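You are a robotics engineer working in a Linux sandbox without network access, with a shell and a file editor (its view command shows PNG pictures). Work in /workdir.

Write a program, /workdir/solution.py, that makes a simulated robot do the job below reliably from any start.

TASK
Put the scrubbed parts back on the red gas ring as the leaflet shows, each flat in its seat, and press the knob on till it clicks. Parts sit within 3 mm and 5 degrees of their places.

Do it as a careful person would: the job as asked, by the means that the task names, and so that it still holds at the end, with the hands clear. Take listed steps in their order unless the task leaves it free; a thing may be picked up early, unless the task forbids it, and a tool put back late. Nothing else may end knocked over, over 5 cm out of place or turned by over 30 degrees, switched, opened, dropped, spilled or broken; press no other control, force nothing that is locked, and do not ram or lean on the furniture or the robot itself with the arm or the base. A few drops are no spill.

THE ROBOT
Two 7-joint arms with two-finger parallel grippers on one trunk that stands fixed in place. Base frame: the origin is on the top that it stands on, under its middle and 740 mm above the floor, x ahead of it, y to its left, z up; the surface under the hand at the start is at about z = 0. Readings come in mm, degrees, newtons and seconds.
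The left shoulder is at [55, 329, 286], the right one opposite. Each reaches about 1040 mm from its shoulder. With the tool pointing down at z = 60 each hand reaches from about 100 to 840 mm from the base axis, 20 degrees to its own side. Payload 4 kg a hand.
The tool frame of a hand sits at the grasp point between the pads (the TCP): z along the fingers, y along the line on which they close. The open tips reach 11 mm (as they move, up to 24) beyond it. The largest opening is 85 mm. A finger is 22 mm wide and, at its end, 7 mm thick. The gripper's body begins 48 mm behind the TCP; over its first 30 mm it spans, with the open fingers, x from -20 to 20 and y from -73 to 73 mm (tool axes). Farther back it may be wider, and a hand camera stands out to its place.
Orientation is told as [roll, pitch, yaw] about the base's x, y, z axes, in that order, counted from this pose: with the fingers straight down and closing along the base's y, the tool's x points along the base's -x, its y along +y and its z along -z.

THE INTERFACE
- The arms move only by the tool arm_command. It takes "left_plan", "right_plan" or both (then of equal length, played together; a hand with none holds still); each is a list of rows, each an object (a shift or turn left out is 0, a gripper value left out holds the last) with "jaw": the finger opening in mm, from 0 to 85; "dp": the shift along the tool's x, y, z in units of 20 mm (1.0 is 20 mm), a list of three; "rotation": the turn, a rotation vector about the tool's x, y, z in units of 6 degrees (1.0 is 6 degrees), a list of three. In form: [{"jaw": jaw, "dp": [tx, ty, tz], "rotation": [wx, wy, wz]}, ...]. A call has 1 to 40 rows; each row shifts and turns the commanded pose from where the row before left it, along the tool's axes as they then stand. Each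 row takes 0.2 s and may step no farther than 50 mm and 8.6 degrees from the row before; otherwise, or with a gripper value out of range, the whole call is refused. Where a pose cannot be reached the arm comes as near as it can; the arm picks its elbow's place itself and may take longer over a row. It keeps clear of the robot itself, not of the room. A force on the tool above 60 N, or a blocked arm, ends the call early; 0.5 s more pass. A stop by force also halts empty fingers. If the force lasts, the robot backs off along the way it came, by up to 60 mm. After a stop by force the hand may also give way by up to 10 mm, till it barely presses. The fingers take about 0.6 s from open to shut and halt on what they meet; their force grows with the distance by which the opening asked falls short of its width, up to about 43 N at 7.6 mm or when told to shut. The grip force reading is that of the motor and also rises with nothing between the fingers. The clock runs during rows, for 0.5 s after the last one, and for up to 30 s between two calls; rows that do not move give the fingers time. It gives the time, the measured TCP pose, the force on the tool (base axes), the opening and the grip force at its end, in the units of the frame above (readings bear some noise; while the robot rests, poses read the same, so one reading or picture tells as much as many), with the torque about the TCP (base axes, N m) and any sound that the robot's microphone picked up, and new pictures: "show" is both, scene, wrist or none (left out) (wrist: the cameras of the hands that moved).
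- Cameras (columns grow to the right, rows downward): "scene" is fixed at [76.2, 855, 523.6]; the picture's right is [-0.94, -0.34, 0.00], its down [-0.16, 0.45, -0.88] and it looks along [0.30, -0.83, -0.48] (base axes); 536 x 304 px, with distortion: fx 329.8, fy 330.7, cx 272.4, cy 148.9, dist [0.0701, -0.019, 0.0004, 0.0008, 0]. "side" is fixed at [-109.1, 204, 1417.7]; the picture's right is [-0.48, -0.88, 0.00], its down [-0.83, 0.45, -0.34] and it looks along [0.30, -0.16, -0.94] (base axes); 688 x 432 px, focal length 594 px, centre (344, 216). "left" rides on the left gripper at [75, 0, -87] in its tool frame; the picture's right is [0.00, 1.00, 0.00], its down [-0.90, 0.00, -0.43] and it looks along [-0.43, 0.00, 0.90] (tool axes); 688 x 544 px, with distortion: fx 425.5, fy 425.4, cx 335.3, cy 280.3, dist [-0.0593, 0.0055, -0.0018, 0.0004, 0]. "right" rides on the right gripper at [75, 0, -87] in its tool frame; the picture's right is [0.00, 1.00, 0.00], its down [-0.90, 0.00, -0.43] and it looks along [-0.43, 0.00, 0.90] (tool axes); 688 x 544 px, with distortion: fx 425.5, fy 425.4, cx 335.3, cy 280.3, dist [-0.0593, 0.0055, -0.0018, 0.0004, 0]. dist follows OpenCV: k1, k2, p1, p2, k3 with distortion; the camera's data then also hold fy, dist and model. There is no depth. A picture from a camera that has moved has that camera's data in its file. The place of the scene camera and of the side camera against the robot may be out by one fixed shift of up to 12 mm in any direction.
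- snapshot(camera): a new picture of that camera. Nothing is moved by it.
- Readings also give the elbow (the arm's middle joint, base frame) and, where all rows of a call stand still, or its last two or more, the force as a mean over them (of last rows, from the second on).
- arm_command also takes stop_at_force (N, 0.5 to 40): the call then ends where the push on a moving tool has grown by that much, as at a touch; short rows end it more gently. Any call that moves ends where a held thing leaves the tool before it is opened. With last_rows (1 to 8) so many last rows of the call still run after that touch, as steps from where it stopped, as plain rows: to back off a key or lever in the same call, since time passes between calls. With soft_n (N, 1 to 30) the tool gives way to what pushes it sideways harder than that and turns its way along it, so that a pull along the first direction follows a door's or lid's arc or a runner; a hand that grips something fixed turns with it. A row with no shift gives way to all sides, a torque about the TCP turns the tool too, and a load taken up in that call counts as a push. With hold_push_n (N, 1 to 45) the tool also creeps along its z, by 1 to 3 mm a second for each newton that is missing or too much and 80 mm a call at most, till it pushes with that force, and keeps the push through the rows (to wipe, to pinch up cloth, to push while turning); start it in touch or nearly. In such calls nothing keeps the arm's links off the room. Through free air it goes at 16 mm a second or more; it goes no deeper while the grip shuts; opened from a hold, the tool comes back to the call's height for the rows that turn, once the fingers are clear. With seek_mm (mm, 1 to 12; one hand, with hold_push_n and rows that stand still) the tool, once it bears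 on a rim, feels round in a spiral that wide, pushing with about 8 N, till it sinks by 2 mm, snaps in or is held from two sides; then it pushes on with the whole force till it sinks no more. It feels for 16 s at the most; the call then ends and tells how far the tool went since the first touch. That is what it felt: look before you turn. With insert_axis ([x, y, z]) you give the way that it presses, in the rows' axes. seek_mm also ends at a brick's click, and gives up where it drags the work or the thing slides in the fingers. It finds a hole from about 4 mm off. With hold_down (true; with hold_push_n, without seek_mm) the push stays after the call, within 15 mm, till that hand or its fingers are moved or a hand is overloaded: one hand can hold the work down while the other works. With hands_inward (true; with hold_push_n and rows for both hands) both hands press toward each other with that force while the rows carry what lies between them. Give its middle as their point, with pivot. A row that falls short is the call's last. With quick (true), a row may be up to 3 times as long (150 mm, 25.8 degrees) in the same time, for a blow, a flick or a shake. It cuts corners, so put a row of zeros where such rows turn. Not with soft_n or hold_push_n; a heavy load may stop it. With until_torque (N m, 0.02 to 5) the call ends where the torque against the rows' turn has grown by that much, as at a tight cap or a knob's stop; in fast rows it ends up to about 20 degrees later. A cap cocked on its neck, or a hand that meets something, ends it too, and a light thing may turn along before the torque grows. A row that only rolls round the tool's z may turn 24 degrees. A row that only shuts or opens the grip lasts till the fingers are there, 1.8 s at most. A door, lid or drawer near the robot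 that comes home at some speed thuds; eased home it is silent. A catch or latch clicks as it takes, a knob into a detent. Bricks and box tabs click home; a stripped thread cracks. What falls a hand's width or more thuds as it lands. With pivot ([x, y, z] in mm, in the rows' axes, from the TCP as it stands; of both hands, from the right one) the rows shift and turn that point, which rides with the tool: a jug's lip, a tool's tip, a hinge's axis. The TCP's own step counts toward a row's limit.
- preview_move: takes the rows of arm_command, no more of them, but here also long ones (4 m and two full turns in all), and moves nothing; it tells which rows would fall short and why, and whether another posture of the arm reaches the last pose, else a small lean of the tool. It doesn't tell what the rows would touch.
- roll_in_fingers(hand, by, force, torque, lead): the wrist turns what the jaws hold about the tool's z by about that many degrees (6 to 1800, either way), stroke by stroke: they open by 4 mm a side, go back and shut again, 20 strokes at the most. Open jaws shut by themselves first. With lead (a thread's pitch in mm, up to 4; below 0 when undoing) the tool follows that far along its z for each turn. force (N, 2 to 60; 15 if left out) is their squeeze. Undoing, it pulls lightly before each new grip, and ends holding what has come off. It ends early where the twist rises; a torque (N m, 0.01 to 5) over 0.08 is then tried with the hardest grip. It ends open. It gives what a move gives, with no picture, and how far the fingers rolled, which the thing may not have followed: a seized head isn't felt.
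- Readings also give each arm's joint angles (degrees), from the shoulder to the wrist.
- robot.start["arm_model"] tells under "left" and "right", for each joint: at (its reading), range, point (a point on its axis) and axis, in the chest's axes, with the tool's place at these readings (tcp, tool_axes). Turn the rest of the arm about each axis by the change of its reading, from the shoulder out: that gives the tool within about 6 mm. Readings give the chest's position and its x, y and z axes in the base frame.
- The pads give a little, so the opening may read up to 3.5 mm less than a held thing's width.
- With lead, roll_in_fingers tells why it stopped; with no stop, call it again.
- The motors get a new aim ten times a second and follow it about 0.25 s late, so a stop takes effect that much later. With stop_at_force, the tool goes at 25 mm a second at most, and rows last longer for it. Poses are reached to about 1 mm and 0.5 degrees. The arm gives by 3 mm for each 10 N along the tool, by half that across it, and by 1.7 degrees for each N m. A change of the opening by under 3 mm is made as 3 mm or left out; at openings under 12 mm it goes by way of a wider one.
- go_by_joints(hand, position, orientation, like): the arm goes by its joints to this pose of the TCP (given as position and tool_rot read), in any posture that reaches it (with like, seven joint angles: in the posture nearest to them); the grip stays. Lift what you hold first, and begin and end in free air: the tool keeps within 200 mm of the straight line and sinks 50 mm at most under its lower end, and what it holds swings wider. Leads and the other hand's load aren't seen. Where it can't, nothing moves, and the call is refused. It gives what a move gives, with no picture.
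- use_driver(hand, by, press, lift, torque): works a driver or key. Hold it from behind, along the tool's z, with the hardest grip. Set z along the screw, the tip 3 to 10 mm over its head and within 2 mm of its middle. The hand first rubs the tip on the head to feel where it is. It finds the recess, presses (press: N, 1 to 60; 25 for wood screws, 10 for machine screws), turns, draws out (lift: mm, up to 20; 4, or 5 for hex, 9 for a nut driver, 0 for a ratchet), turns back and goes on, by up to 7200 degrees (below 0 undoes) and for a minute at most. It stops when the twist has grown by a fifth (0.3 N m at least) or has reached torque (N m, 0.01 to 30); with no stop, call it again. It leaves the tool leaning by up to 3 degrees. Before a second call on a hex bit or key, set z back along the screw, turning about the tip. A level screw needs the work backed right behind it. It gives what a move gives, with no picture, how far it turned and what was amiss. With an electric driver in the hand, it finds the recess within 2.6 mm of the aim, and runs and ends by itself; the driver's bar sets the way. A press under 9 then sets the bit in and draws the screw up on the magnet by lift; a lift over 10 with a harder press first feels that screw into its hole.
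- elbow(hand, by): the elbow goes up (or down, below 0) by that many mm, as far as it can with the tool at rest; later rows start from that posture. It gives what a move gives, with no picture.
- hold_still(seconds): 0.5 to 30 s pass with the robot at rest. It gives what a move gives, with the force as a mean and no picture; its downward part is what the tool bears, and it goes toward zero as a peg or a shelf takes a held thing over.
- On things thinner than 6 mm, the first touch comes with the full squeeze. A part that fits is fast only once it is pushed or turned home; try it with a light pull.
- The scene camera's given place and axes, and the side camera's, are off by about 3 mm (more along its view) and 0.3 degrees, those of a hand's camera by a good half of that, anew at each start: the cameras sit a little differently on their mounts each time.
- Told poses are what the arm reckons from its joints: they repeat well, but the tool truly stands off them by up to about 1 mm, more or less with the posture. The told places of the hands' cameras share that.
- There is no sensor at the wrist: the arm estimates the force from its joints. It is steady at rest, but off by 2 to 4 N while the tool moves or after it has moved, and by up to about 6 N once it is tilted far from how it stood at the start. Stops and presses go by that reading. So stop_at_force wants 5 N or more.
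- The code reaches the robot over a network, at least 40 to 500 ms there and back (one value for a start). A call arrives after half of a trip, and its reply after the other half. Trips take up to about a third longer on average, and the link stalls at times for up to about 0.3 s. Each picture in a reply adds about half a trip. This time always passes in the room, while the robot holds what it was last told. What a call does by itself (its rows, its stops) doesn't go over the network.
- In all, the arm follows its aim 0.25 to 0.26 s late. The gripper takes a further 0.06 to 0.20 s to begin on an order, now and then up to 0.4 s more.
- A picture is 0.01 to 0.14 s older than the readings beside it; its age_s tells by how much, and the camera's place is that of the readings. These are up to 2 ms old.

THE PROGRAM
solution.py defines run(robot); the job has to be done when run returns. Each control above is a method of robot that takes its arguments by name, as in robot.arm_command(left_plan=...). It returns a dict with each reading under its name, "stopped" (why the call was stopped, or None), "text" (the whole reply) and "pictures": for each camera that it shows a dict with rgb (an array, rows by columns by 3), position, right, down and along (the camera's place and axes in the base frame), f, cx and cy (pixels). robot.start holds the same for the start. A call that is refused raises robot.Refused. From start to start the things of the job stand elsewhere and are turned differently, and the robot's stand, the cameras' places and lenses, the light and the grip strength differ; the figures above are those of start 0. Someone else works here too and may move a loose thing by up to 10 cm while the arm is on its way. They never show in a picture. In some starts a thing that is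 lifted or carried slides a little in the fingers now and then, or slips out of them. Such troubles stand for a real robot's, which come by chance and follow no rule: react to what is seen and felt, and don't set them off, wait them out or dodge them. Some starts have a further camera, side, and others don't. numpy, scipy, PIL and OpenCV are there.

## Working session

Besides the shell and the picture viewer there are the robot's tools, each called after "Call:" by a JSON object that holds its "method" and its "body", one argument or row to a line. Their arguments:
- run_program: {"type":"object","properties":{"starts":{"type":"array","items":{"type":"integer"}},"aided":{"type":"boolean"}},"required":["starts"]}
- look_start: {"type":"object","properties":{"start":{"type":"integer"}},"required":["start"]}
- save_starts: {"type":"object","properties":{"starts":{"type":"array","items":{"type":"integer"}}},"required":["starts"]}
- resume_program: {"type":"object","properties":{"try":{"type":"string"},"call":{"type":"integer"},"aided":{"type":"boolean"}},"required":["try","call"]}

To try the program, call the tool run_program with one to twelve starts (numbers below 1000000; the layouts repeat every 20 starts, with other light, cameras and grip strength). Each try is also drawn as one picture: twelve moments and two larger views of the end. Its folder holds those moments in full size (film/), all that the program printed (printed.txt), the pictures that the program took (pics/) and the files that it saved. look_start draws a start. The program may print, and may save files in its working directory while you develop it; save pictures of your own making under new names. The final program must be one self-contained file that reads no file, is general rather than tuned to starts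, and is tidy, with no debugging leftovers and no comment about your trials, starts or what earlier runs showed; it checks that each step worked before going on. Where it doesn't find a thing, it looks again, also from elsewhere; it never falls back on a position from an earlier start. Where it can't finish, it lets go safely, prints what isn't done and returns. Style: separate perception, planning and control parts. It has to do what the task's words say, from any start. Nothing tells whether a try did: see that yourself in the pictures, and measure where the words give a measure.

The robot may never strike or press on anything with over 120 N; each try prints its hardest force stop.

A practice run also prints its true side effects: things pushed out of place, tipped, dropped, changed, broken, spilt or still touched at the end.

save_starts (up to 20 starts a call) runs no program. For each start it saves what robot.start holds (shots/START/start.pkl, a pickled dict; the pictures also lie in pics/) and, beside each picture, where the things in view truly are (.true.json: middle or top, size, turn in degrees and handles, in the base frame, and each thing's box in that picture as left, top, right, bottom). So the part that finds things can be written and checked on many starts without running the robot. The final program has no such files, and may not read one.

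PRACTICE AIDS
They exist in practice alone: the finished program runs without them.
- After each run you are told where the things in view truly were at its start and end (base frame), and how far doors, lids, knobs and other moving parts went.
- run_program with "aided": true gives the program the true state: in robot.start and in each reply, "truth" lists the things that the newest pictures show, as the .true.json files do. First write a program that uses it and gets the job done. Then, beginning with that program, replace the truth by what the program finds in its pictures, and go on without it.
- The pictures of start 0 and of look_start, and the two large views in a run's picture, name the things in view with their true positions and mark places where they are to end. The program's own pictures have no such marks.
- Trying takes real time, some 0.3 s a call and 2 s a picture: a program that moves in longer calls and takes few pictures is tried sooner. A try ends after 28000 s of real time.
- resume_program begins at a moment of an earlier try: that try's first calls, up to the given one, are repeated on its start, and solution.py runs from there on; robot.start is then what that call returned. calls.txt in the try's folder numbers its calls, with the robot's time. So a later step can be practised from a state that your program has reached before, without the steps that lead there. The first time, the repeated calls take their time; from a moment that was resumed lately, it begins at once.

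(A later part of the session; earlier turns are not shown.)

Call:
{"method": "run_program", "body": {
  "starts": [140,141,142,143,144,145,146,147,148,149],
  "aided": false
}}

```text
start 140: the program ran to its end; ended at 405 s after 164 calls; force stops 0; side effects: none; picture: runs/028_start140/film.png
truly, at the start (base frame, mm): gas ring middle [366.0, 14.0, 40.0], turned -85.0 degrees; drip dish middle [434.0, 295.0, 11.0], turned -85.0 degrees; burner base middle [258.0, 254.0, 22.0], turned -85.0 degrees; large crown middle [270.0, -284.0, 13.0], turned -76.0 degrees; cover ring middle [300.0, -405.0, 9.0], turned -76.0 degrees; small crown middle [470.0, 422.0, 17.0], turned -85.0 degrees; burner cap middle [405.0, 416.0, 9.0], turned -85.0 degrees; pan support middle [458.0, -305.0, 42.0], turned -76.0 degrees; pot trivet middle [263.0, 373.0, 12.0], turned -85.0 degrees; control knob middle [348.0, 411.0, 14.0], turned -85.0 degrees; burner tray middle [353.0, 323.0, 9.0], turned -85.0 degrees; gas ring leaflet middle [649.0, -14.0, 133.0], turned -90.0 degrees
truly, at the end (base frame, mm): gas ring middle [366.0, 14.0, 40.0], turned -85.0 degrees; drip dish middle [379.0, 16.0, 69.0], turned -84.0 degrees; burner base middle [380.0, 14.0, 84.0], turned -85.0 degrees; large crown middle [379.0, 15.0, 94.0], turned -85.0 degrees; cover ring middle [380.0, 15.0, 104.0], turned -84.0 degrees; small crown middle [380.0, 15.0, 105.0], turned -85.0 degrees; burner cap middle [381.0, 15.0, 118.0], turned -85.0 degrees; pan support middle [380.0, 15.0, 100.0], turned -85.0 degrees; pot trivet middle [380.0, 15.0, 140.0], turned -85.0 degrees; control knob middle [250.0, 4.0, 72.0], turned -85.0 degrees; orange cloth middle [363.0,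 -570.0, 26.0], its own corners [[437.0, -607.0, 3.0], [354.0, -523.0, 3.0], [266.0, -515.0, 3.0], [362.0, -694.0, 3.0]], 28% lying open; burner tray middle [353.0, 323.0, 9.0], turned -85.0 degrees; trivet tray middle [388.0, -322.0, 7.0], turned -76.0 degrees; soap box middle [230.0, -740.0, 17.0], turned -86.0 degrees; steel wool box middle [140.0, -740.0, 20.0], turned -93.0 degrees
All parts are seated and the knob has clicked on.

start 141: the program ran to its end; ended at 371 s after 162 calls; force stops 0; side effects: none; picture: runs/028_start141/film.png
truly, at the start (base frame, mm): gas ring middle [377.0, 14.0, 40.0], turned -92.0 degrees; drip dish middle [423.0, 292.0, 11.0], turned -89.0 degrees; burner base middle [246.0, 262.0, 22.0], turned -89.0 degrees; large crown middle [240.0, -282.0, 13.0], turned -81.0 degrees; cover ring middle [259.0, -405.0, 9.0], turned -81.0 degrees; small crown middle [467.0, 416.0, 17.0], turned -89.0 degrees; burner cap middle [402.0, 414.0, 9.0], turned -89.0 degrees; pan support middle [425.0, -318.0, 42.0], turned -81.0 degrees; pot trivet middle [258.0, 380.0, 12.0], turned -89.0 degrees; control knob middle [345.0, 413.0, 14.0], turned -89.0 degrees; burner tray middle [344.0, 325.0, 9.0], turned -89.0 degrees; gas ring leaflet middle [649.0, -14.0, 133.0], turned -90.0 degrees; trivet tray middle [354.0, -330.0, 7.0], turned -81.0 degrees
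truly, at the end (base frame, mm): gas ring middle [377.0, 14.0, 40.0], turned -92.0 degrees; drip dish middle [391.0, 13.0, 69.0], turned -92.0 degrees; burner base middle [391.0, 13.0, 84.0], turned -92.0 degrees; large crown middle [391.0, 14.0, 94.0], turned -89.0 degrees; cover ring middle [392.0, 15.0, 104.0], turned -92.0 degrees; small crown middle [391.0, 14.0, 105.0], turned -92.0 degrees; burner cap middle [391.0, 13.0, 118.0], turned -91.0 degrees; pan support middle [392.0, 14.0, 100.0], turned -92.0 degrees; pot trivet middle [391.0, 14.0, 140.0], turned -92.0 degrees; control knob middle [261.0, 18.0, 72.0], turned -91.0 degrees; orange cloth middle [363.0, -570.0, 26.0], its own corners [[437.0, -607.0, 3.0], [354.0, -523.0, 3.0], [266.0, -515.0, 3.0], [362.0, -694.0, 3.0]], 28% lying open; trivet tray middle [354.0, -330.0, 7.0], turned -81.0 degrees; burner tray middle [344.0, 325.0, 9.0], turned -89.0 degrees; soap box middle [230.0, -740.0, 17.0], turned -86.0 degrees; steel wool box middle [140.0, -740.0, 20.0], turned -93.0 degrees
All parts are seated and the knob has clicked on.

start 142: the program ran to its end; ended at 389 s after 160 calls; force stops 0; side effects: none; picture: runs/028_start142/film.png
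truly, at the start (base frame, mm): gas ring middle [384.0, 108.0, 40.0], turned -89.0 degrees; drip dish middle [419.0, 378.0, 11.0], turned -94.0 degrees; burner base middle [240.0, 364.0, 22.0], turned -94.0 degrees; large crown middle [236.0, -186.0, 13.0], turned -76.0 degrees; cover ring middle [267.0, -307.0, 9.0], turned -76.0 degrees; small crown middle [474.0, 498.0, 17.0], turned -94.0 degrees; burner cap middle [409.0, 502.0, 9.0], turned -94.0 degrees; pan support middle [423.0, -205.0, 42.0], turned -76.0 degrees; pot trivet middle [262.0, 481.0, 12.0], turned -94.0 degrees; control knob middle [352.0, 505.0, 14.0], turned -94.0 degrees; gas ring leaflet middle [649.0, 86.0, 133.0], turned -90.0 degrees; burner tray middle [343.0, 418.0, 9.0], turned -94.0 degrees; trivet tray middle [354.0, -223.0, 7.0], turned -76.0 degrees
truly, at the end (base frame, mm): gas ring middle [384.0, 108.0, 40.0], turned -89.0 degrees; drip dish middle [398.0, 108.0, 69.0], turned -88.0 degrees; burner base middle [399.0, 108.0, 84.0], turned -89.0 degrees; large crown middle [398.0, 108.0, 94.0], turned -88.0 degrees; cover ring middle [398.0, 109.0, 104.0], turned -88.0 degrees; small crown middle [398.0, 108.0, 105.0], turned -88.0 degrees; burner cap middle [398.0, 107.0, 118.0], turned -89.0 degrees; pan support middle [398.0, 108.0, 100.0], turned -89.0 degrees; pot trivet middle [398.0, 108.0, 140.0], turned -88.0 degrees; control knob middle [268.0, 105.0, 72.0], turned -89.0 degrees; orange cloth middle [363.0, -470.0, 26.0], its own corners [[437.0, -507.0, 3.0], [354.0, -423.0, 3.0], [266.0, -415.0, 3.0], [362.0, -594.0, 3.0]], 28% lying open; burner tray middle [343.0, 418.0, 9.0], turned -94.0 degrees; soap box middle [230.0, -640.0, 17.0], turned -86.0 degrees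; steel wool box middle [140.0, -640.0, 20.0], turned -93.0 degrees; trivet tray middle [354.0, -223.0, 7.0], turned -76.0 degrees; polish tin middle [50.0, -650.0, 16.0], turned -90.0 degrees
All parts are seated and the knob has clicked on.

start 143: the program ran to its end; ended at 408 s after 163 calls; force stops 0; side effects: none; picture: runs/028_start143/film.png
truly, at the start (base frame, mm): gas ring middle [345.0, 21.0, 40.0], turned -91.0 degrees; drip dish middle [430.0, 280.0, 11.0], turned -88.0 degrees; burner base middle [252.0, 250.0, 22.0], turned -88.0 degrees; large crown middle [248.0, -261.0, 13.0], turned -79.0 degrees; cover ring middle [272.0, -383.0, 9.0], turned -79.0 degrees; small crown middle [473.0, 405.0, 17.0], turned -88.0 degrees; burner cap middle [408.0, 403.0, 9.0], turned -88.0 degrees; pan support middle [434.0, -290.0, 42.0], turned -79.0 degrees; pot trivet middle [264.0, 368.0, 12.0], turned -88.0 degrees; control knob middle [351.0, 401.0, 14.0], turned -88.0 degrees; gas ring leaflet middle [649.0, -14.0, 133.0], turned -90.0 degrees; burner tray middle [351.0, 313.0, 9.0], turned -88.0 degrees; trivet tray middle [363.0, -304.0, 7.0], turned -79.0 degrees
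truly, at the end (base frame, mm): gas ring middle [345.0, 21.0, 40.0], turned -91.0 degrees; drip dish middle [360.0, 21.0, 69.0], turned -91.0 degrees; burner base middle [358.0, 21.0, 84.0], turned -90.0 degrees; large crown middle [359.0, 21.0, 94.0], turned -90.0 degrees; cover ring middle [359.0, 21.0, 104.0], turned -90.0 degrees; small crown middle [358.0, 21.0, 105.0], turned -91.0 degrees; burner cap middle [359.0, 21.0, 118.0], turned -90.0 degrees; pan support middle [359.0, 22.0, 100.0], turned -91.0 degrees; pot trivet middle [359.0, 22.0, 140.0], turned -91.0 degrees; control knob middle [229.0, 23.0, 72.0], turned -87.0 degrees; orange cloth middle [363.0, -570.0, 26.0], its own corners [[437.0, -607.0, 3.0], [354.0, -523.0, 3.0], [266.0, -515.0, 3.0], [362.0, -694.0, 3.0]], 28% lying open; burner tray middle [351.0, 313.0, 9.0], turned -88.0 degrees; trivet tray middle [363.0, -304.0, 7.0], turned -79.0 degrees; soap box middle [230.0, -740.0, 17.0], turned -86.0 degrees; steel wool box middle [140.0, -740.0, 20.0], turned -93.0 degrees
All parts are seated and the knob has clicked on.

start 144: the program ran to its end; ended at 437 s after 180 calls; force stops 0; side effects: none; picture: runs/028_start144/film.png
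truly, at the start (base frame, mm): gas ring middle [362.0, 25.0, 40.0], turned -92.0 degrees; drip dish middle [448.0, 275.0, 11.0], turned -90.0 degrees; burner base middle [270.0, 250.0, 22.0], turned -90.0 degrees; large crown middle [245.0, -229.0, 13.0], turned -88.0 degrees; cover ring middle [249.0, -354.0, 9.0], turned -88.0 degrees; small crown middle [495.0, 398.0, 17.0], turned -90.0 degrees; burner cap middle [430.0, 398.0, 9.0], turned -90.0 degrees; pan support middle [424.0, -287.0, 42.0], turned -88.0 degrees; pot trivet middle [285.0, 368.0, 12.0], turned -90.0 degrees; control knob middle [373.0, 398.0, 14.0], turned -90.0 degrees; burner tray middle [370.0, 310.0, 9.0], turned -90.0 degrees; gas ring leaflet middle [649.0, -14.0, 133.0], turned -90.0 degrees; trivet tray middle [352.0, -290.0, 7.0], turned -88.0 degrees
truly, at the end (base frame, mm): gas ring middle [362.0, 25.0, 40.0], turned -92.0 degrees; drip dish middle [376.0, 25.0, 69.0], turned -92.0 degrees; burner base middle [377.0, 25.0, 84.0], turned -92.0 degrees; large crown middle [377.0, 25.0, 94.0], turned -90.0 degrees; cover ring middle [376.0, 26.0, 104.0], turned -93.0 degrees; small crown middle [376.0, 25.0, 105.0], turned -91.0 degrees; burner cap middle [376.0, 25.0, 118.0], turned -86.0 degrees; pan support middle [376.0, 26.0, 100.0], turned -92.0 degrees; pot trivet middle [376.0, 25.0, 140.0], turned -92.0 degrees; control knob middle [246.0, 29.0, 72.0], turned -92.0 degrees; orange cloth middle [363.0, -570.0, 26.0], its own corners [[437.0, -607.0, 3.0], [354.0, -523.0, 3.0], [266.0, -515.0, 3.0], [362.0, -694.0, 3.0]], 28% lying open; burner tray middle [370.0, 310.0, 9.0], turned -90.0 degrees; trivet tray middle [352.0, -290.0, 7.0], turned -88.0 degrees; soap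 box middle [230.0, -740.0, 17.0], turned -86.0 degrees; steel wool box middle [140.0, -740.0, 20.0], turned -93.0 degrees
Setback: the cover ring doesn't sit right
All parts are seated and the knob has clicked on.

start 145: the program ran to its end; ended at 424 s after 164 calls; force stops 0; side effects: none; picture: runs/028_start145/film.png
truly, at the start (base frame, mm): gas ring middle [372.0, 12.0, 40.0], turned -91.0 degrees; drip dish middle [438.0, 297.0, 11.0], turned -86.0 degrees; burner base middle [262.0, 259.0, 22.0], turned -86.0 degrees; large crown middle [242.0, -256.0, 13.0], turned -82.0 degrees; cover ring middle [259.0, -379.0, 9.0], turned -82.0 degrees; small crown middle [477.0, 423.0, 17.0], turned -86.0 degrees; burner cap middle [412.0, 418.0, 9.0], turned -86.0 degrees; pan support middle [426.0, -297.0, 42.0], turned -82.0 degrees; pot trivet middle [269.0, 378.0, 12.0], turned -86.0 degrees; control knob middle [355.0, 414.0, 14.0], turned -86.0 degrees; burner tray middle [358.0, 326.0, 9.0], turned -86.0 degrees; gas ring leaflet middle [649.0, -14.0, 133.0], turned -90.0 degrees
truly, at the end (base frame, mm): gas ring middle [372.0, 12.0, 40.0], turned -91.0 degrees; drip dish middle [386.0, 11.0, 69.0], turned -91.0 degrees; burner base middle [386.0, 11.0, 84.0], turned -91.0 degrees; large crown middle [386.0, 12.0, 94.0], turned -92.0 degrees; cover ring middle [386.0, 12.0, 104.0], turned -91.0 degrees; small crown middle [386.0, 11.0, 105.0], turned -84.0 degrees; burner cap middle [386.0, 10.0, 118.0], turned -85.0 degrees; pan support middle [386.0, 11.0, 100.0], turned -91.0 degrees; pot trivet middle [386.0, 12.0, 140.0], turned -91.0 degrees; control knob middle [256.0, 14.0, 72.0], turned -91.0 degrees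; orange cloth middle [363.0, -570.0, 26.0], its own corners [[437.0, -607.0, 3.0], [354.0, -523.0, 3.0], [266.0, -515.0, 3.0], [362.0, -694.0, 3.0]], 28% lying open; burner tray middle [358.0, 326.0, 9.0], turned -86.0 degrees; trivet tray middle [355.0, -306.0, 7.0], turned -82.0 degrees; soap box middle [230.0, -740.0, 17.0], turned -86.0 degrees; steel wool box middle [140.0, -740.0, 20.0], turned -93.0 degrees
All parts are seated and the knob has clicked on.

start 146: the program ran to its end; ended at 432 s after 164 calls; force stops 0; side effects: none; picture: runs/028_start146/film.png
truly, at the start (base frame, mm): gas ring middle [360.0, 9.0, 40.0], turned -88.0 degrees; drip dish middle [422.0, 283.0, 11.0], turned -91.0 degrees; burner base middle [243.0, 262.0, 22.0], turned -91.0 degrees; large crown middle [265.0, -290.0, 13.0], turned -81.0 degrees; cover ring middle [285.0, -413.0, 9.0], turned -81.0 degrees; small crown middle [471.0, 405.0, 17.0], turned -91.0 degrees; burner cap middle [406.0, 407.0, 9.0], turned -91.0 degrees; pan support middle [450.0, -325.0, 42.0], turned -81.0 degrees; pot trivet middle [261.0, 380.0, 12.0], turned -91.0 degrees; control knob middle [349.0, 408.0, 14.0], turned -91.0 degrees; gas ring leaflet middle [649.0, -14.0, 133.0], turned -90.0 degrees; burner tray middle [344.0, 320.0, 9.0], turned -91.0 degrees
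truly, at the end (base frame, mm): gas ring middle [360.0, 9.0, 40.0], turned -88.0 degrees; drip dish middle [373.0, 10.0, 69.0], turned -87.0 degrees; burner base middle [373.0, 9.0, 84.0], turned -88.0 degrees; large crown middle [374.0, 10.0, 94.0], turned -88.0 degrees; cover ring middle [374.0, 10.0, 104.0], turned -87.0 degrees; small crown middle [373.0, 10.0, 105.0], turned -88.0 degrees; burner cap middle [373.0, 9.0, 118.0], turned -88.0 degrees; pan support middle [374.0, 10.0, 100.0], turned -88.0 degrees; pot trivet middle [374.0, 10.0, 140.0], turned -88.0 degrees; control knob middle [244.0, 5.0, 72.0], turned -87.0 degrees; orange cloth middle [363.0, -570.0, 26.0], its own corners [[437.0, -607.0, 3.0], [354.0, -523.0, 3.0], [266.0, -515.0, 3.0], [362.0, -694.0, 3.0]], 28% lying open; trivet tray middle [379.0, -337.0, 7.0], turned -81.0 degrees; burner tray middle [344.0, 320.0, 9.0], turned -91.0 degrees; soap box middle [230.0, -740.0, 17.0], turned -86.0 degrees; steel wool box middle [140.0, -740.0, 20.0], turned -93.0 degrees
Setback: the large crown isn't where it was
All parts are seated and the knob has clicked on.

start 147: the program ran to its end; ended at 469 s after 185 calls; force stops 0; side effects: none; picture: runs/028_start147/film.png
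truly, at the start (base frame, mm): gas ring middle [373.0, 116.0, 40.0], turned -93.0 degrees; drip dish middle [430.0, 372.0, 11.0], turned -90.0 degrees; burner base middle [252.0, 346.0, 22.0], turned -90.0 degrees; large crown middle [256.0, -180.0, 13.0], turned -75.0 degrees; cover ring middle [287.0, -301.0, 9.0], turned -75.0 degrees; small crown middle [476.0, 495.0, 17.0], turned -90.0 degrees; burner cap middle [411.0, 495.0, 9.0], turned -90.0 degrees; pan support middle [443.0, -198.0, 42.0], turned -75.0 degrees; pot trivet middle [266.0, 464.0, 12.0], turned -90.0 degrees; control knob middle [354.0, 494.0, 14.0], turned -90.0 degrees; gas ring leaflet middle [649.0, 86.0, 133.0], turned -90.0 degrees; burner tray middle [352.0, 406.0, 9.0], turned -90.0 degrees; trivet tray middle [374.0, -216.0, 7.0], turned -75.0 degrees
truly, at the end (base frame, mm): gas ring middle [373.0, 116.0, 40.0], turned -93.0 degrees; drip dish middle [387.0, 116.0, 69.0], turned -93.0 degrees; burner base middle [388.0, 116.0, 84.0], turned -93.0 degrees; large crown middle [388.0, 117.0, 94.0], turned -92.0 degrees; cover ring middle [387.0, 117.0, 104.0], turned -93.0 degrees; small crown middle [388.0, 116.0, 105.0], turned -92.0 degrees; burner cap middle [388.0, 116.0, 118.0], turned -101.0 degrees; pan support middle [387.0, 115.0, 100.0], turned -92.0 degrees; pot trivet middle [388.0, 115.0, 140.0], turned -92.0 degrees; control knob middle [257.0, 122.0, 72.0], turned -95.0 degrees; orange cloth middle [363.0, -470.0, 26.0], its own corners [[437.0, -507.0, 3.0], [354.0, -423.0, 3.0], [266.0, -415.0, 3.0], [362.0, -594.0, 3.0]], 28% lying open; burner tray middle [352.0, 406.0, 9.0], turned -90.0 degrees; soap box middle [230.0, -640.0, 17.0], turned -86.0 degrees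; steel wool box middle [140.0, -640.0, 20.0], turned -93.0 degrees; trivet tray middle [374.0, -216.0, 7.0], turned -75.0 degrees; polish tin middle [50.0, -650.0, 16.0], turned -90.0 degrees
truly, parts that move: brown carton left top flap turns from 90 (shut) to 0 (open) degrees: 0 at the start, 0 to 0 on the way, 0 at the end
Setback: the pan support can't be seated as it is held
All parts are seated and the knob has clicked on.

start 148: the program ran to its end; ended at 467 s after 180 calls; force stops 0; side effects: none; picture: runs/028_start148/film.png
truly, at the start (base frame, mm): gas ring middle [368.0, 9.0, 40.0], turned -87.0 degrees; drip dish middle [425.0, 272.0, 11.0], turned -94.0 degrees; burner base middle [246.0, 259.0, 22.0], turned -94.0 degrees; large crown middle [254.0, -273.0, 13.0], turned -80.0 degrees; cover ring middle [275.0, -397.0, 9.0], turned -80.0 degrees; small crown middle [480.0, 392.0, 17.0], turned -94.0 degrees; burner cap middle [415.0, 396.0, 9.0], turned -94.0 degrees; pan support middle [439.0, -307.0, 42.0], turned -80.0 degrees; pot trivet middle [269.0, 376.0, 12.0], turned -94.0 degrees; control knob middle [359.0, 400.0, 14.0], turned -94.0 degrees; burner tray middle [350.0, 312.0, 9.0], turned -94.0 degrees; gas ring leaflet middle [649.0, -14.0, 133.0], turned -90.0 degrees
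truly, at the end (base frame, mm): gas ring middle [368.0, 9.0, 40.0], turned -87.0 degrees; drip dish middle [382.0, 9.0, 69.0], turned -87.0 degrees; burner base middle [381.0, 10.0, 84.0], turned -88.0 degrees; large crown middle [381.0, 10.0, 94.0], turned -87.0 degrees; cover ring middle [382.0, 10.0, 104.0], turned -88.0 degrees; small crown middle [382.0, 10.0, 105.0], turned -87.0 degrees; burner cap middle [382.0, 10.0, 118.0], turned -87.0 degrees; pan support middle [382.0, 10.0, 100.0], turned -87.0 degrees; pot trivet middle [382.0, 9.0, 140.0], turned -87.0 degrees; control knob middle [252.0, 3.0, 72.0], turned -87.0 degrees; orange cloth middle [363.0, -570.0, 26.0], its own corners [[437.0, -607.0, 3.0], [354.0, -523.0, 3.0], [266.0, -515.0, 3.0], [362.0, -694.0, 3.0]], 28% lying open; trivet tray middle [368.0, -320.0, 7.0], turned -80.0 degrees; burner tray middle [350.0, 312.0, 9.0], turned -94.0 degrees; soap box middle [230.0, -740.0, 17.0], turned -86.0 degrees; steel wool box middle [140.0, -740.0, 20.0], turned -93.0 degrees
Setback: stopped in row 7 (right hand): the held thing left the tool; the commanded pose is now the measured one
All parts are seated and the knob has clicked on.

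start 149: the program ran to its end; ended at 452 s after 183 calls; force stops 0; side effects: none; picture: runs/028_start149/film.png
truly, at the start (base frame, mm): gas ring middle [354.0, 1.0, 40.0], turned -90.0 degrees; drip dish middle [439.0, 284.0, 11.0], turned -92.0 degrees; burner base middle [261.0, 265.0, 22.0], turned -92.0 degrees; large crown middle [247.0, -284.0, 13.0], turned -78.0 degrees; cover ring middle [274.0, -406.0, 9.0], turned -78.0 degrees; small crown middle [490.0, 405.0, 17.0], turned -92.0 degrees; burner cap middle [425.0, 407.0, 9.0], turned -92.0 degrees; pan support middle [434.0, -310.0, 42.0], turned -78.0 degrees; pot trivet middle [280.0, 382.0, 12.0], turned -92.0 degrees; control knob middle [368.0, 409.0, 14.0], turned -92.0 degrees; gas ring leaflet middle [649.0, -14.0, 133.0], turned -90.0 degrees; burner tray middle [363.0, 321.0, 9.0], turned -92.0 degrees; trivet tray middle [364.0, -325.0, 7.0], turned -78.0 degrees
truly, at the end (base frame, mm): gas ring middle [354.0, 1.0, 40.0], turned -90.0 degrees; drip dish middle [368.0, 1.0, 69.0], turned -89.0 degrees; burner base middle [368.0, 0.0, 84.0], turned -97.0 degrees; large crown middle [369.0, 1.0, 94.0], turned -88.0 degrees; cover ring middle [369.0, 2.0, 104.0], turned -89.0 degrees; small crown middle [369.0, 0.0, 105.0], turned -92.0 degrees; burner cap middle [369.0, 0.0, 118.0], turned -86.0 degrees; pan support middle [369.0, 1.0, 100.0], turned -90.0 degrees; pot trivet middle [368.0, 1.0, 140.0], turned -90.0 degrees; control knob middle [238.0, 1.0, 72.0], turned -89.0 degrees; orange cloth middle [363.0, -570.0, 26.0], its own corners [[437.0, -607.0, 3.0], [354.0, -523.0, 3.0], [266.0, -515.0, 3.0], [362.0, -694.0, 3.0]], 28% lying open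; trivet tray middle [364.0, -325.0, 7.0], turned -78.0 degrees; burner tray middle [363.0, 321.0, 9.0], turned -92.0 degrees; soap box middle [230.0, -740.0, 17.0], turned -86.0 degrees; steel wool box middle [140.0, -740.0, 20.0], turned -93.0 degrees; polish tin middle [50.0, -750.0, 16.0], turned -90.0 degrees
Setback: stopped in row 6 (left hand): the held thing left the tool; the commanded pose is now the measured one
All parts are seated and the knob has clicked on.
```

Call:
{"method": "run_program", "body": {
  "starts": [150,151,152,153,154,155,156,157,158,159],
  "aided": false
}}

```text
start 150: the program ran to its end; ended at 392 s after 160 calls; force stops 0; side effects: none; picture: runs/029_start150/film.png
truly, at the start (base frame, mm): gas ring middle [368.0, 117.0, 40.0], turned -89.0 degrees; drip dish middle [444.0, 385.0, 11.0], turned -90.0 degrees; burner base middle [266.0, 360.0, 22.0], turned -90.0 degrees; large crown middle [230.0, -141.0, 13.0], turned -83.0 degrees; cover ring middle [245.0, -265.0, 9.0], turned -83.0 degrees; small crown middle [491.0, 508.0, 17.0], turned -90.0 degrees; burner cap middle [426.0, 508.0, 9.0], turned -90.0 degrees; pan support middle [414.0, -183.0, 42.0], turned -83.0 degrees; pot trivet middle [281.0, 478.0, 12.0], turned -90.0 degrees; control knob middle [369.0, 508.0, 14.0], turned -90.0 degrees; burner tray middle [366.0, 420.0, 9.0], turned -90.0 degrees; gas ring leaflet middle [649.0, 86.0, 133.0], turned -90.0 degrees; trivet tray middle [342.0, -192.0, 7.0], turned -83.0 degrees
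truly, at the end (base frame, mm): gas ring middle [368.0, 117.0, 40.0], turned -89.0 degrees; drip dish middle [383.0, 117.0, 69.0], turned -89.0 degrees; burner base middle [383.0, 117.0, 84.0], turned -89.0 degrees; large crown middle [384.0, 118.0, 94.0], turned -90.0 degrees; cover ring middle [384.0, 119.0, 104.0], turned -89.0 degrees; small crown middle [384.0, 117.0, 105.0], turned -90.0 degrees; burner cap middle [383.0, 117.0, 118.0], turned -90.0 degrees; pan support middle [382.0, 117.0, 100.0], turned -90.0 degrees; pot trivet middle [383.0, 117.0, 140.0], turned -89.0 degrees; control knob middle [252.0, 116.0, 72.0], turned -90.0 degrees; orange cloth middle [363.0, -470.0, 26.0], its own corners [[437.0, -507.0, 3.0], [354.0, -423.0, 3.0], [266.0, -415.0, 3.0], [362.0, -594.0, 3.0]], 28% lying open; burner tray middle [366.0, 420.0, 9.0], turned -90.0 degrees; soap box middle [230.0, -640.0, 17.0], turned -86.0 degrees; steel wool box middle [140.0, -640.0, 20.0], turned -93.0 degrees; trivet tray middle [342.0, -192.0, 7.0], turned -83.0 degrees; polish tin middle [50.0, -650.0, 16.0], turned -90.0 degrees
All parts are seated and the knob has clicked on.

start 151: the program ran to its end; ended at 443 s after 182 calls; force stops 0; side effects: none; picture: runs/029_start151/film.png
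truly, at the start (base frame, mm): gas ring middle [354.0, 14.0, 40.0], turned -87.0 degrees; drip dish middle [424.0, 300.0, 11.0], turned -87.0 degrees; burner base middle [247.0, 265.0, 22.0], turned -87.0 degrees; large crown middle [235.0, -264.0, 13.0], turned -81.0 degrees; cover ring middle [254.0, -388.0, 9.0], turned -81.0 degrees; small crown middle [464.0, 425.0, 17.0], turned -87.0 degrees; burner cap middle [399.0, 422.0, 9.0], turned -87.0 degrees; pan support middle [420.0, -301.0, 42.0], turned -81.0 degrees; pot trivet middle [256.0, 384.0, 12.0], turned -87.0 degrees; control knob middle [342.0, 419.0, 14.0], turned -87.0 degrees; gas ring leaflet middle [649.0, -14.0, 133.0], turned -90.0 degrees; burner tray middle [344.0, 330.0, 9.0], turned -87.0 degrees; trivet tray middle [348.0, -312.0, 7.0], turned -81.0 degrees; door lever middle [772.0, 812.0, 281.0], turned to -0.0 degrees (shut 0.0, open 40.0)
truly, at the end (base frame, mm): gas ring middle [354.0, 14.0, 40.0], turned -87.0 degrees; drip dish middle [369.0, 15.0, 69.0], turned -87.0 degrees; burner base middle [369.0, 14.0, 84.0], turned -87.0 degrees; large crown middle [369.0, 14.0, 94.0], turned -90.0 degrees; cover ring middle [370.0, 15.0, 104.0], turned -87.0 degrees; small crown middle [369.0, 14.0, 105.0], turned -87.0 degrees; burner cap middle [369.0, 14.0, 118.0], turned -87.0 degrees; pan support middle [369.0, 15.0, 100.0], turned -87.0 degrees; pot trivet middle [369.0, 15.0, 140.0], turned -86.0 degrees; control knob middle [239.0, 7.0, 72.0], turned -87.0 degrees; orange cloth middle [363.0, -570.0, 26.0], its own corners [[437.0, -607.0, 3.0], [354.0, -523.0, 3.0], [266.0, -515.0, 3.0], [362.0, -694.0, 3.0]], 28% lying open; burner tray middle [344.0, 330.0, 9.0], turned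 -87.0 degrees; trivet tray middle [348.0, -312.0, 7.0], turned -81.0 degrees; soap box middle [230.0, -740.0, 17.0], turned -86.0 degrees; steel wool box middle [140.0, -740.0, 20.0], turned -93.0 degrees
truly, parts that move: door lever turns from 0 (shut) to 40 (open) degrees: -0 at the start, -0 to -0 on the way, -0 at the end
Setback: the large crown isn't where it was
Setback: stopped in row 5 (right hand): the held thing left the tool; the commanded pose is now the measured one
All parts are seated and the knob has clicked on.

start 152: the program ran to its end; ended at 495 s after 182 calls; force stops 0; side effects: none; picture: runs/029_start152/film.png
truly, at the start (base frame, mm): gas ring middle [325.0, 68.0, 40.0], turned -93.0 degrees; drip dish middle [377.0, 337.0, 11.0], turned -91.0 degrees; burner base middle [199.0, 314.0, 22.0], turned -91.0 degrees; large crown middle [204.0, -215.0, 13.0], turned -81.0 degrees; cover ring middle [223.0, -339.0, 9.0], turned -81.0 degrees; small crown middle [425.0, 460.0, 17.0], turned -91.0 degrees; burner cap middle [360.0, 461.0, 9.0], turned -91.0 degrees; pan support middle [388.0, -253.0, 42.0], turned -81.0 degrees; pot trivet middle [215.0, 432.0, 12.0], turned -91.0 degrees; control knob middle [303.0, 461.0, 14.0], turned -91.0 degrees; gas ring leaflet middle [599.0, 36.0, 133.0], turned -90.0 degrees; burner tray middle [299.0, 373.0, 9.0], turned -91.0 degrees; trivet tray middle [317.0, -263.0, 7.0], turned -81.0 degrees
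truly, at the end (base frame, mm): gas ring middle [325.0, 68.0, 40.0], turned -93.0 degrees; drip dish middle [339.0, 66.0, 69.0], turned -93.0 degrees; burner base middle [339.0, 67.0, 84.0], turned -93.0 degrees; large crown middle [339.0, 67.0, 94.0], turned -91.0 degrees; cover ring middle [339.0, 67.0, 104.0], turned -92.0 degrees; small crown middle [339.0, 67.0, 105.0], turned -93.0 degrees; burner cap middle [339.0, 67.0, 118.0], turned -92.0 degrees; pan support middle [339.0, 67.0, 100.0], turned -93.0 degrees; pot trivet middle [340.0, 67.0, 140.0], turned -93.0 degrees; control knob middle [209.0, 74.0, 72.0], turned -93.0 degrees; orange cloth middle [313.0, -520.0, 26.0], its own corners [[387.0, -557.0, 3.0], [304.0, -473.0, 3.0], [216.0, -465.0, 3.0], [312.0, -644.0, 3.0]], 28% lying open; burner tray middle [299.0, 373.0, 9.0], turned -91.0 degrees; trivet tray middle [317.0, -263.0, 7.0], turned -81.0 degrees; soap box middle [180.0, -690.0, 17.0], turned -86.0 degrees; steel wool box middle [90.0, -690.0, 20.0], turned -93.0 degrees
All parts are seated and the knob has clicked on.

start 153: the program ran to its end; ended at 432 s after 164 calls; force stops 0; side effects: none; picture: runs/029_start153/film.png
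truly, at the start (base frame, mm): gas ring middle [360.0, 50.0, 40.0], turned -90.0 degrees; drip dish middle [442.0, 330.0, 11.0], turned -88.0 degrees; burner base middle [264.0, 300.0, 22.0], turned -88.0 degrees; large crown middle [244.0, -224.0, 13.0], turned -77.0 degrees; cover ring middle [273.0, -346.0, 9.0], turned -77.0 degrees; small crown middle [485.0, 454.0, 17.0], turned -88.0 degrees; burner cap middle [420.0, 453.0, 9.0], turned -88.0 degrees; pan support middle [431.0, -247.0, 42.0], turned -77.0 degrees; pot trivet middle [276.0, 418.0, 12.0], turned -88.0 degrees; control knob middle [363.0, 451.0, 14.0], turned -88.0 degrees; gas ring leaflet middle [649.0, 36.0, 133.0], turned -90.0 degrees; burner tray middle [363.0, 363.0, 9.0], turned -88.0 degrees; trivet tray middle [361.0, -264.0, 7.0], turned -77.0 degrees
truly, at the end (base frame, mm): gas ring middle [360.0, 50.0, 40.0], turned -90.0 degrees; drip dish middle [374.0, 50.0, 69.0], turned -90.0 degrees; burner base middle [374.0, 50.0, 84.0], turned -90.0 degrees; large crown middle [374.0, 49.0, 94.0], turned -88.0 degrees; cover ring middle [374.0, 50.0, 104.0], turned -91.0 degrees; small crown middle [374.0, 50.0, 105.0], turned -84.0 degrees; burner cap middle [374.0, 49.0, 118.0], turned -90.0 degrees; pan support middle [374.0, 51.0, 100.0], turned -90.0 degrees; pot trivet middle [374.0, 50.0, 140.0], turned -90.0 degrees; control knob middle [244.0, 50.0, 72.0], turned -90.0 degrees; orange cloth middle [363.0, -520.0, 26.0], its own corners [[437.0, -557.0, 3.0], [354.0, -473.0, 3.0], [266.0, -465.0, 3.0], [362.0, -644.0, 3.0]], 28% lying open; burner tray middle [363.0, 363.0, 9.0], turned -88.0 degrees; soap box middle [230.0, -690.0, 17.0], turned -86.0 degrees; trivet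 tray middle [361.0, -264.0, 7.0], turned -77.0 degrees; steel wool box middle [140.0, -690.0, 20.0], turned -93.0 degrees; polish tin middle [50.0, -700.0, 16.0], turned -90.0 degrees
Setback: the small crown isn't where it was
All parts are seated and the knob has clicked on.

start 154: the program ran to its end; ended at 439 s after 182 calls; force stops 0; side effects: none; picture: runs/029_start154/film.png
truly, at the start (base frame, mm): gas ring middle [366.0, 18.0, 40.0], turned -92.0 degrees; drip dish middle [419.0, 285.0, 11.0], turned -97.0 degrees; burner base middle [239.0, 283.0, 22.0], turned -97.0 degrees; large crown middle [243.0, -260.0, 13.0], turned -80.0 degrees; cover ring middle [265.0, -383.0, 9.0], turned -80.0 degrees; small crown middle [481.0, 401.0, 17.0], turned -97.0 degrees; burner cap middle [416.0, 410.0, 9.0], turned -97.0 degrees; pan support middle [429.0, -293.0, 42.0], turned -80.0 degrees; pot trivet middle [269.0, 398.0, 12.0], turned -97.0 degrees; control knob middle [360.0, 417.0, 14.0], turned -97.0 degrees; gas ring leaflet middle [649.0, -14.0, 133.0], turned -90.0 degrees; burner tray middle [346.0, 330.0, 9.0], turned -97.0 degrees
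truly, at the end (base frame, mm): gas ring middle [366.0, 18.0, 40.0], turned -92.0 degrees; drip dish middle [380.0, 19.0, 69.0], turned -92.0 degrees; burner base middle [380.0, 17.0, 84.0], turned -92.0 degrees; large crown middle [379.0, 18.0, 94.0], turned -87.0 degrees; cover ring middle [380.0, 18.0, 104.0], turned -93.0 degrees; small crown middle [380.0, 17.0, 105.0], turned -92.0 degrees; burner cap middle [380.0, 17.0, 118.0], turned -92.0 degrees; pan support middle [380.0, 18.0, 100.0], turned -92.0 degrees; pot trivet middle [380.0, 18.0, 140.0], turned -92.0 degrees; control knob middle [250.0, 22.0, 72.0], turned -92.0 degrees; orange cloth middle [363.0, -570.0, 26.0], its own corners [[437.0, -607.0, 3.0], [354.0, -523.0, 3.0], [266.0, -515.0, 3.0], [362.0, -694.0, 3.0]], 28% lying open; burner tray middle [346.0, 330.0, 9.0], turned -97.0 degrees; trivet tray middle [358.0, -306.0, 7.0], turned -80.0 degrees; soap box middle [230.0, -740.0, 17.0], turned -86.0 degrees; steel wool box middle [140.0, -740.0, 20.0], turned -93.0 degrees; polish tin middle [50.0, -750.0, 16.0], turned -90.0 degrees
Setback: stopped in row 4 (right hand): the held thing left the tool; the commanded pose is now the measured one
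All parts are seated and the knob has clicked on.

start 155: the program ran to its end; ended at 434 s after 180 calls; force stops 0; side effects: none; picture: runs/029_start155/film.png
truly, at the start (base frame, mm): gas ring middle [384.0, 19.0, 40.0], turned -89.0 degrees; drip dish middle [437.0, 268.0, 11.0], turned -89.0 degrees; burner base middle [260.0, 240.0, 22.0], turned -89.0 degrees; large crown middle [266.0, -268.0, 13.0], turned -76.0 degrees; cover ring middle [296.0, -389.0, 9.0], turned -76.0 degrees; small crown middle [483.0, 391.0, 17.0], turned -89.0 degrees; burner cap middle [418.0, 390.0, 9.0], turned -89.0 degrees; pan support middle [454.0, -288.0, 42.0], turned -76.0 degrees; pot trivet middle [273.0, 358.0, 12.0], turned -89.0 degrees; control knob middle [361.0, 389.0, 14.0], turned -89.0 degrees; gas ring leaflet middle [649.0, -14.0, 133.0], turned -90.0 degrees; trivet tray middle [384.0, -305.0, 7.0], turned -76.0 degrees; burner tray middle [359.0, 301.0, 9.0], turned -89.0 degrees
truly, at the end (base frame, mm): gas ring middle [384.0, 19.0, 40.0], turned -89.0 degrees; drip dish middle [397.0, 18.0, 69.0], turned -90.0 degrees; burner base middle [397.0, 20.0, 84.0], turned -89.0 degrees; large crown middle [398.0, 19.0, 94.0], turned -89.0 degrees; cover ring middle [398.0, 19.0, 104.0], turned -89.0 degrees; small crown middle [398.0, 19.0, 105.0], turned -82.0 degrees; burner cap middle [397.0, 19.0, 118.0], turned -85.0 degrees; pan support middle [398.0, 19.0, 100.0], turned -89.0 degrees; pot trivet middle [399.0, 19.0, 140.0], turned -89.0 degrees; control knob middle [268.0, 18.0, 72.0], turned -89.0 degrees; orange cloth middle [363.0, -570.0, 26.0], its own corners [[437.0, -607.0, 3.0], [354.0, -523.0, 3.0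], [266.0, -515.0, 3.0], [362.0, -694.0, 3.0]], 28% lying open; trivet tray middle [384.0, -305.0, 7.0], turned -76.0 degrees; burner tray middle [359.0, 301.0, 9.0], turned -89.0 degrees; soap box middle [230.0, -740.0, 17.0], turned -86.0 degrees; steel wool box middle [140.0, -740.0, 20.0], turned -93.0 degrees; polish tin middle [50.0, -750.0, 16.0], turned -90.0 degrees
Setback: stopped in row 5 (right hand): the held thing left the tool; the commanded pose is now the measured one
All parts are seated and the knob has clicked on.

start 156: the program ran to its end; ended at 471 s after 164 calls; force stops 0; side effects: none; picture: runs/029_start156/film.png
truly, at the start (base frame, mm): gas ring middle [349.0, 13.0, 40.0], turned -92.0 degrees; drip dish middle [425.0, 295.0, 11.0], turned -98.0 degrees; burner base middle [245.0, 294.0, 22.0], turned -98.0 degrees; large crown middle [233.0, -250.0, 13.0], turned -84.0 degrees; cover ring middle [247.0, -374.0, 9.0], turned -84.0 degrees; small crown middle [488.0, 411.0, 17.0], turned -98.0 degrees; burner cap middle [424.0, 419.0, 9.0], turned -98.0 degrees; pan support middle [417.0, -294.0, 42.0], turned -84.0 degrees; pot trivet middle [276.0, 409.0, 12.0], turned -98.0 degrees; control knob middle [368.0, 427.0, 14.0], turned -98.0 degrees; burner tray middle [353.0, 340.0, 9.0], turned -98.0 degrees; gas ring leaflet middle [649.0, -14.0, 133.0], turned -90.0 degrees
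truly, at the end (base frame, mm): gas ring middle [349.0, 13.0, 40.0], turned -92.0 degrees; drip dish middle [363.0, 14.0, 69.0], turned -92.0 degrees; burner base middle [363.0, 13.0, 84.0], turned -91.0 degrees; large crown middle [363.0, 14.0, 94.0], turned -89.0 degrees; cover ring middle [363.0, 13.0, 104.0], turned -92.0 degrees; small crown middle [363.0, 13.0, 105.0], turned -91.0 degrees; burner cap middle [362.0, 12.0, 118.0], turned -91.0 degrees; pan support middle [362.0, 14.0, 100.0], turned -92.0 degrees; pot trivet middle [362.0, 14.0, 140.0], turned -91.0 degrees; control knob middle [233.0, 17.0, 72.0], turned -92.0 degrees; orange cloth middle [363.0, -570.0, 26.0], its own corners [[437.0, -607.0, 3.0], [354.0, -523.0, 3.0], [266.0, -515.0, 3.0], [362.0, -694.0, 3.0]], 28% lying open; burner tray middle [353.0, 340.0, 9.0], turned -98.0 degrees; trivet tray middle [345.0, -302.0, 7.0], turned -84.0 degrees; soap box middle [230.0, -740.0, 17.0], turned -86.0 degrees; steel wool box middle [140.0, -740.0, 20.0], turned -93.0 degrees; polish tin middle [50.0, -750.0, 16.0], turned -90.0 degrees
All parts are seated and the knob has clicked on.

start 157: the program ran to its end; ended at 453 s after 180 calls; force stops 0; side effects: none; picture: runs/029_start157/film.png
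truly, at the start (base frame, mm): gas ring middle [310.0, 50.0, 40.0], turned -90.0 degrees; drip dish middle [398.0, 325.0, 11.0], turned -90.0 degrees; burner base middle [220.0, 300.0, 22.0], turned -90.0 degrees; large crown middle [208.0, -209.0, 13.0], turned -82.0 degrees; cover ring middle [225.0, -333.0, 9.0], turned -82.0 degrees; small crown middle [445.0, 448.0, 17.0], turned -90.0 degrees; burner cap middle [380.0, 448.0, 9.0], turned -90.0 degrees; pan support middle [393.0, -250.0, 42.0], turned -82.0 degrees; pot trivet middle [235.0, 418.0, 12.0], turned -90.0 degrees; control knob middle [323.0, 448.0, 14.0], turned -90.0 degrees; gas ring leaflet middle [599.0, 36.0, 133.0], turned -90.0 degrees; burner tray middle [320.0, 360.0, 9.0], turned -90.0 degrees; trivet tray middle [321.0, -259.0, 7.0], turned -82.0 degrees
truly, at the end (base frame, mm): gas ring middle [310.0, 50.0, 40.0], turned -90.0 degrees; drip dish middle [324.0, 50.0, 69.0], turned -90.0 degrees; burner base middle [324.0, 50.0, 84.0], turned -90.0 degrees; large crown middle [325.0, 50.0, 94.0], turned -92.0 degrees; cover ring middle [324.0, 51.0, 104.0], turned 0.0 degrees; small crown middle [325.0, 50.0, 105.0], turned -90.0 degrees; burner cap middle [325.0, 49.0, 118.0], turned -90.0 degrees; pan support middle [324.0, 50.0, 100.0], turned -90.0 degrees; pot trivet middle [324.0, 50.0, 140.0], turned -90.0 degrees; control knob middle [194.0, 50.0, 72.0], turned -91.0 degrees; orange cloth middle [313.0, -520.0, 26.0], its own corners [[387.0, -557.0, 3.0], [304.0, -473.0, 3.0], [216.0, -465.0, 3.0], [312.0, -644.0, 3.0]], 28% lying open; burner tray middle [320.0, 360.0, 9.0], turned -90.0 degrees; trivet tray middle [321.0, -259.0, 7.0], turned -82.0 degrees; soap box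 middle [180.0, -690.0, 17.0], turned -86.0 degrees; steel wool box middle [90.0, -690.0, 20.0], turned -93.0 degrees
All parts are seated and the knob has clicked on.

start 158: the program ran to its end; ended at 482 s after 182 calls; force stops 0; side effects: none; picture: runs/029_start158/film.png
truly, at the start (base frame, mm): gas ring middle [307.0, 109.0, 40.0], turned -89.0 degrees; drip dish middle [386.0, 394.0, 11.0], turned -87.0 degrees; burner base middle [210.0, 359.0, 22.0], turned -87.0 degrees; large crown middle [218.0, -177.0, 13.0], turned -80.0 degrees; cover ring middle [241.0, -299.0, 9.0], turned -80.0 degrees; small crown middle [425.0, 520.0, 17.0], turned -87.0 degrees; burner cap middle [361.0, 516.0, 9.0], turned -87.0 degrees; pan support middle [404.0, -208.0, 42.0], turned -80.0 degrees; pot trivet middle [218.0, 477.0, 12.0], turned -87.0 degrees; control knob middle [304.0, 513.0, 14.0], turned -87.0 degrees; gas ring leaflet middle [599.0, 86.0, 133.0], turned -90.0 degrees; burner tray middle [306.0, 425.0, 9.0], turned -87.0 degrees; trivet tray middle [333.0, -221.0, 7.0], turned -80.0 degrees
truly, at the end (base frame, mm): gas ring middle [307.0, 109.0, 40.0], turned -89.0 degrees; drip dish middle [321.0, 109.0, 69.0], turned -89.0 degrees; burner base middle [320.0, 109.0, 84.0], turned -89.0 degrees; large crown middle [320.0, 110.0, 94.0], turned -88.0 degrees; cover ring middle [320.0, 110.0, 104.0], turned 0.0 degrees; small crown middle [321.0, 109.0, 105.0], turned -78.0 degrees; burner cap middle [321.0, 109.0, 118.0], turned -89.0 degrees; pan support middle [321.0, 110.0, 100.0], turned -89.0 degrees; pot trivet middle [321.0, 111.0, 140.0], turned -89.0 degrees; control knob middle [191.0, 108.0, 72.0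], turned -89.0 degrees; orange cloth middle [313.0, -470.0, 26.0], its own corners [[387.0, -507.0, 3.0], [304.0, -423.0, 3.0], [216.0, -415.0, 3.0], [312.0, -594.0, 3.0]], 28% lying open; burner tray middle [306.0, 425.0, 9.0], turned -87.0 degrees; soap box middle [180.0, -640.0, 17.0], turned -86.0 degrees; trivet tray middle [333.0, -221.0, 7.0], turned -80.0 degrees; steel wool box middle [90.0, -640.0, 20.0], turned -93.0 degrees; polish tin middle [0.0, -650.0, 16.0], turned -90.0 degrees
All parts are seated and the knob has clicked on.

start 159: the program ran to its end; ended at 424 s after 165 calls; force stops 0; side effects: none; picture: runs/029_start159/film.png
truly, at the start (base frame, mm): gas ring middle [360.0, 0.0, 40.0], turned -90.0 degrees; drip dish middle [426.0, 295.0, 11.0], turned -93.0 degrees; burner base middle [247.0, 279.0, 22.0], turned -93.0 degrees; large crown middle [253.0, -282.0, 13.0], turned -79.0 degrees; cover ring middle [276.0, -404.0, 9.0], turned -79.0 degrees; small crown middle [479.0, 416.0, 17.0], turned -93.0 degrees; burner cap middle [415.0, 419.0, 9.0], turned -93.0 degrees; pan support middle [439.0, -312.0, 42.0], turned -79.0 degrees; pot trivet middle [268.0, 396.0, 12.0], turned -93.0 degrees; control knob middle [358.0, 422.0, 14.0], turned -93.0 degrees; gas ring leaflet middle [649.0, -14.0, 133.0], turned -90.0 degrees; burner tray middle [350.0, 334.0, 9.0], turned -93.0 degrees; trivet tray middle [368.0, -326.0, 7.0], turned -79.0 degrees
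truly, at the end (base frame, mm): gas ring middle [360.0, 0.0, 40.0], turned -90.0 degrees; drip dish middle [374.0, 0.0, 69.0], turned -91.0 degrees; burner base middle [374.0, -1.0, 84.0], turned -90.0 degrees; large crown middle [374.0, 0.0, 94.0], turned -88.0 degrees; cover ring middle [374.0, 1.0, 104.0], turned -89.0 degrees; small crown middle [375.0, 0.0, 105.0], turned -90.0 degrees; burner cap middle [375.0, -1.0, 118.0], turned -90.0 degrees; pan support middle [374.0, 1.0, 100.0], turned -90.0 degrees; pot trivet middle [375.0, 0.0, 140.0], turned -90.0 degrees; control knob middle [244.0, 0.0, 72.0], turned -90.0 degrees; orange cloth middle [363.0, -570.0, 26.0], its own corners [[437.0, -607.0, 3.0], [354.0, -523.0, 3.0], [266.0, -515.0, 3.0], [362.0, -694.0, 3.0]], 28% lying open; burner tray middle [350.0, 334.0, 9.0], turned -93.0 degrees; trivet tray middle [368.0, -326.0, 7.0], turned -79.0 degrees; soap box middle [230.0, -740.0, 17.0], turned -86.0 degrees; steel wool box middle [140.0, -740.0, 20.0], turned -93.0 degrees; polish tin middle [50.0, -750.0, 16.0], turned -90.0 degrees
All parts are seated and the knob has clicked on.
```

```bash
cd /workdir && md5sum solution.py && wc -l solution.py && grep -nE "open\(|pickle|imwrite|imread|truth|\.save\(" solution.py; ls runs | tail -25; for s in 152 157 158 156; do d=$(ls -d runs/02[89]_start$s); echo "== $d"; cat $d/printed.txt | head -40; wc -l $d/calls.txt; done
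```

```text
9a9db61752c13587114dc7b398603215  solution.py
1567 solution.py
026_start138
027_start121
027_start122
027_start136
027_start138
028_start140
028_start141
028_start142
028_start143
028_start144
028_start145
028_start146
028_start147
028_start148
028_start149
029_start150
029_start151
029_start152
029_start153
029_start154
029_start155
029_start156
029_start157
029_start158
029_start159
== runs/029_start152
All parts are seated and the knob has clicked on.
182 runs/029_start152/calls.txt
== runs/029_start157
All parts are seated and the knob has clicked on.
180 runs/029_start157/calls.txt
== runs/029_start158
All parts are seated and the knob has clicked on.
182 runs/029_start158/calls.txt
== runs/029_start156
All parts are seated and the knob has clicked on.
164 runs/029_start156/calls.txt
```

```bash
cd /workdir && cat solution.py | sed -n 1,60p; grep -n "print(" solution.py
```

```text
"""Reassemble the gas ring as its leaflet shows and press the knob on.

Lengths are in mm, angles in degrees, forces in N. A pose is a 4 x 4 matrix.
"""
from collections import Counter
from copy import copy
from dataclasses import dataclass, replace
from itertools import combinations, product

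import cv2
import numpy as np
from scipy.ndimage import maximum_filter
from scipy.optimize import least_squares
from scipy.spatial import cKDTree
from scipy.spatial.transform import Rotation

# ----------------------------------------------------------------------------------------------
# Poses
# ----------------------------------------------------------------------------------------------

UP = np.array([0.0, 0.0, 1.0])
FINGERS_DOWN = np.diag([-1.0, 1.0, -1.0])


def pose(position=(0, 0, 0), axes=np.eye(3)):
    result = np.eye(4)
    result[:3, :3], result[:3, 3] = axes, position
    return result


def turn(vector):
    return Rotation.from_rotvec(vector, degrees=True).as_matrix()


def turn_between(start, end):
    """Rotation vector, in the axes of the first pose, that leads to the second."""
    return Rotation.from_matrix(start[:3, :3].T @ end[:3, :3]).as_rotvec(degrees=True)


def upright(x, y, z, yaw=0.0):
    return pose((x, y, z), turn(UP * yaw))


def inverse(frame):
    return pose(-frame[:3, :3].T @ frame[:3, 3], frame[:3, :3].T)


def apply(frame, points):
    return np.asarray(points, float) @ frame[:3, :3].T + frame[:3, 3]


def shifted(frame, shift):
    return pose(frame[:3, 3] + shift, frame[:3, :3])


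def gap_between(first, second):
    return np.linalg.norm(first[:2, 3] - second[:2, 3])


def yaw_of(frame):
1205:            print(f"The {self.name} arm keeps its posture: {refusal}")
1243:                print(f"Setback: {setback}")
1276:        print("Not done: " + ", ".join(undone) if undone else "All parts are seated and the knob has clicked on.")
1282:                print(f"Setback: {setback}")
1565:        print(f"Stopped: {reason}")
```

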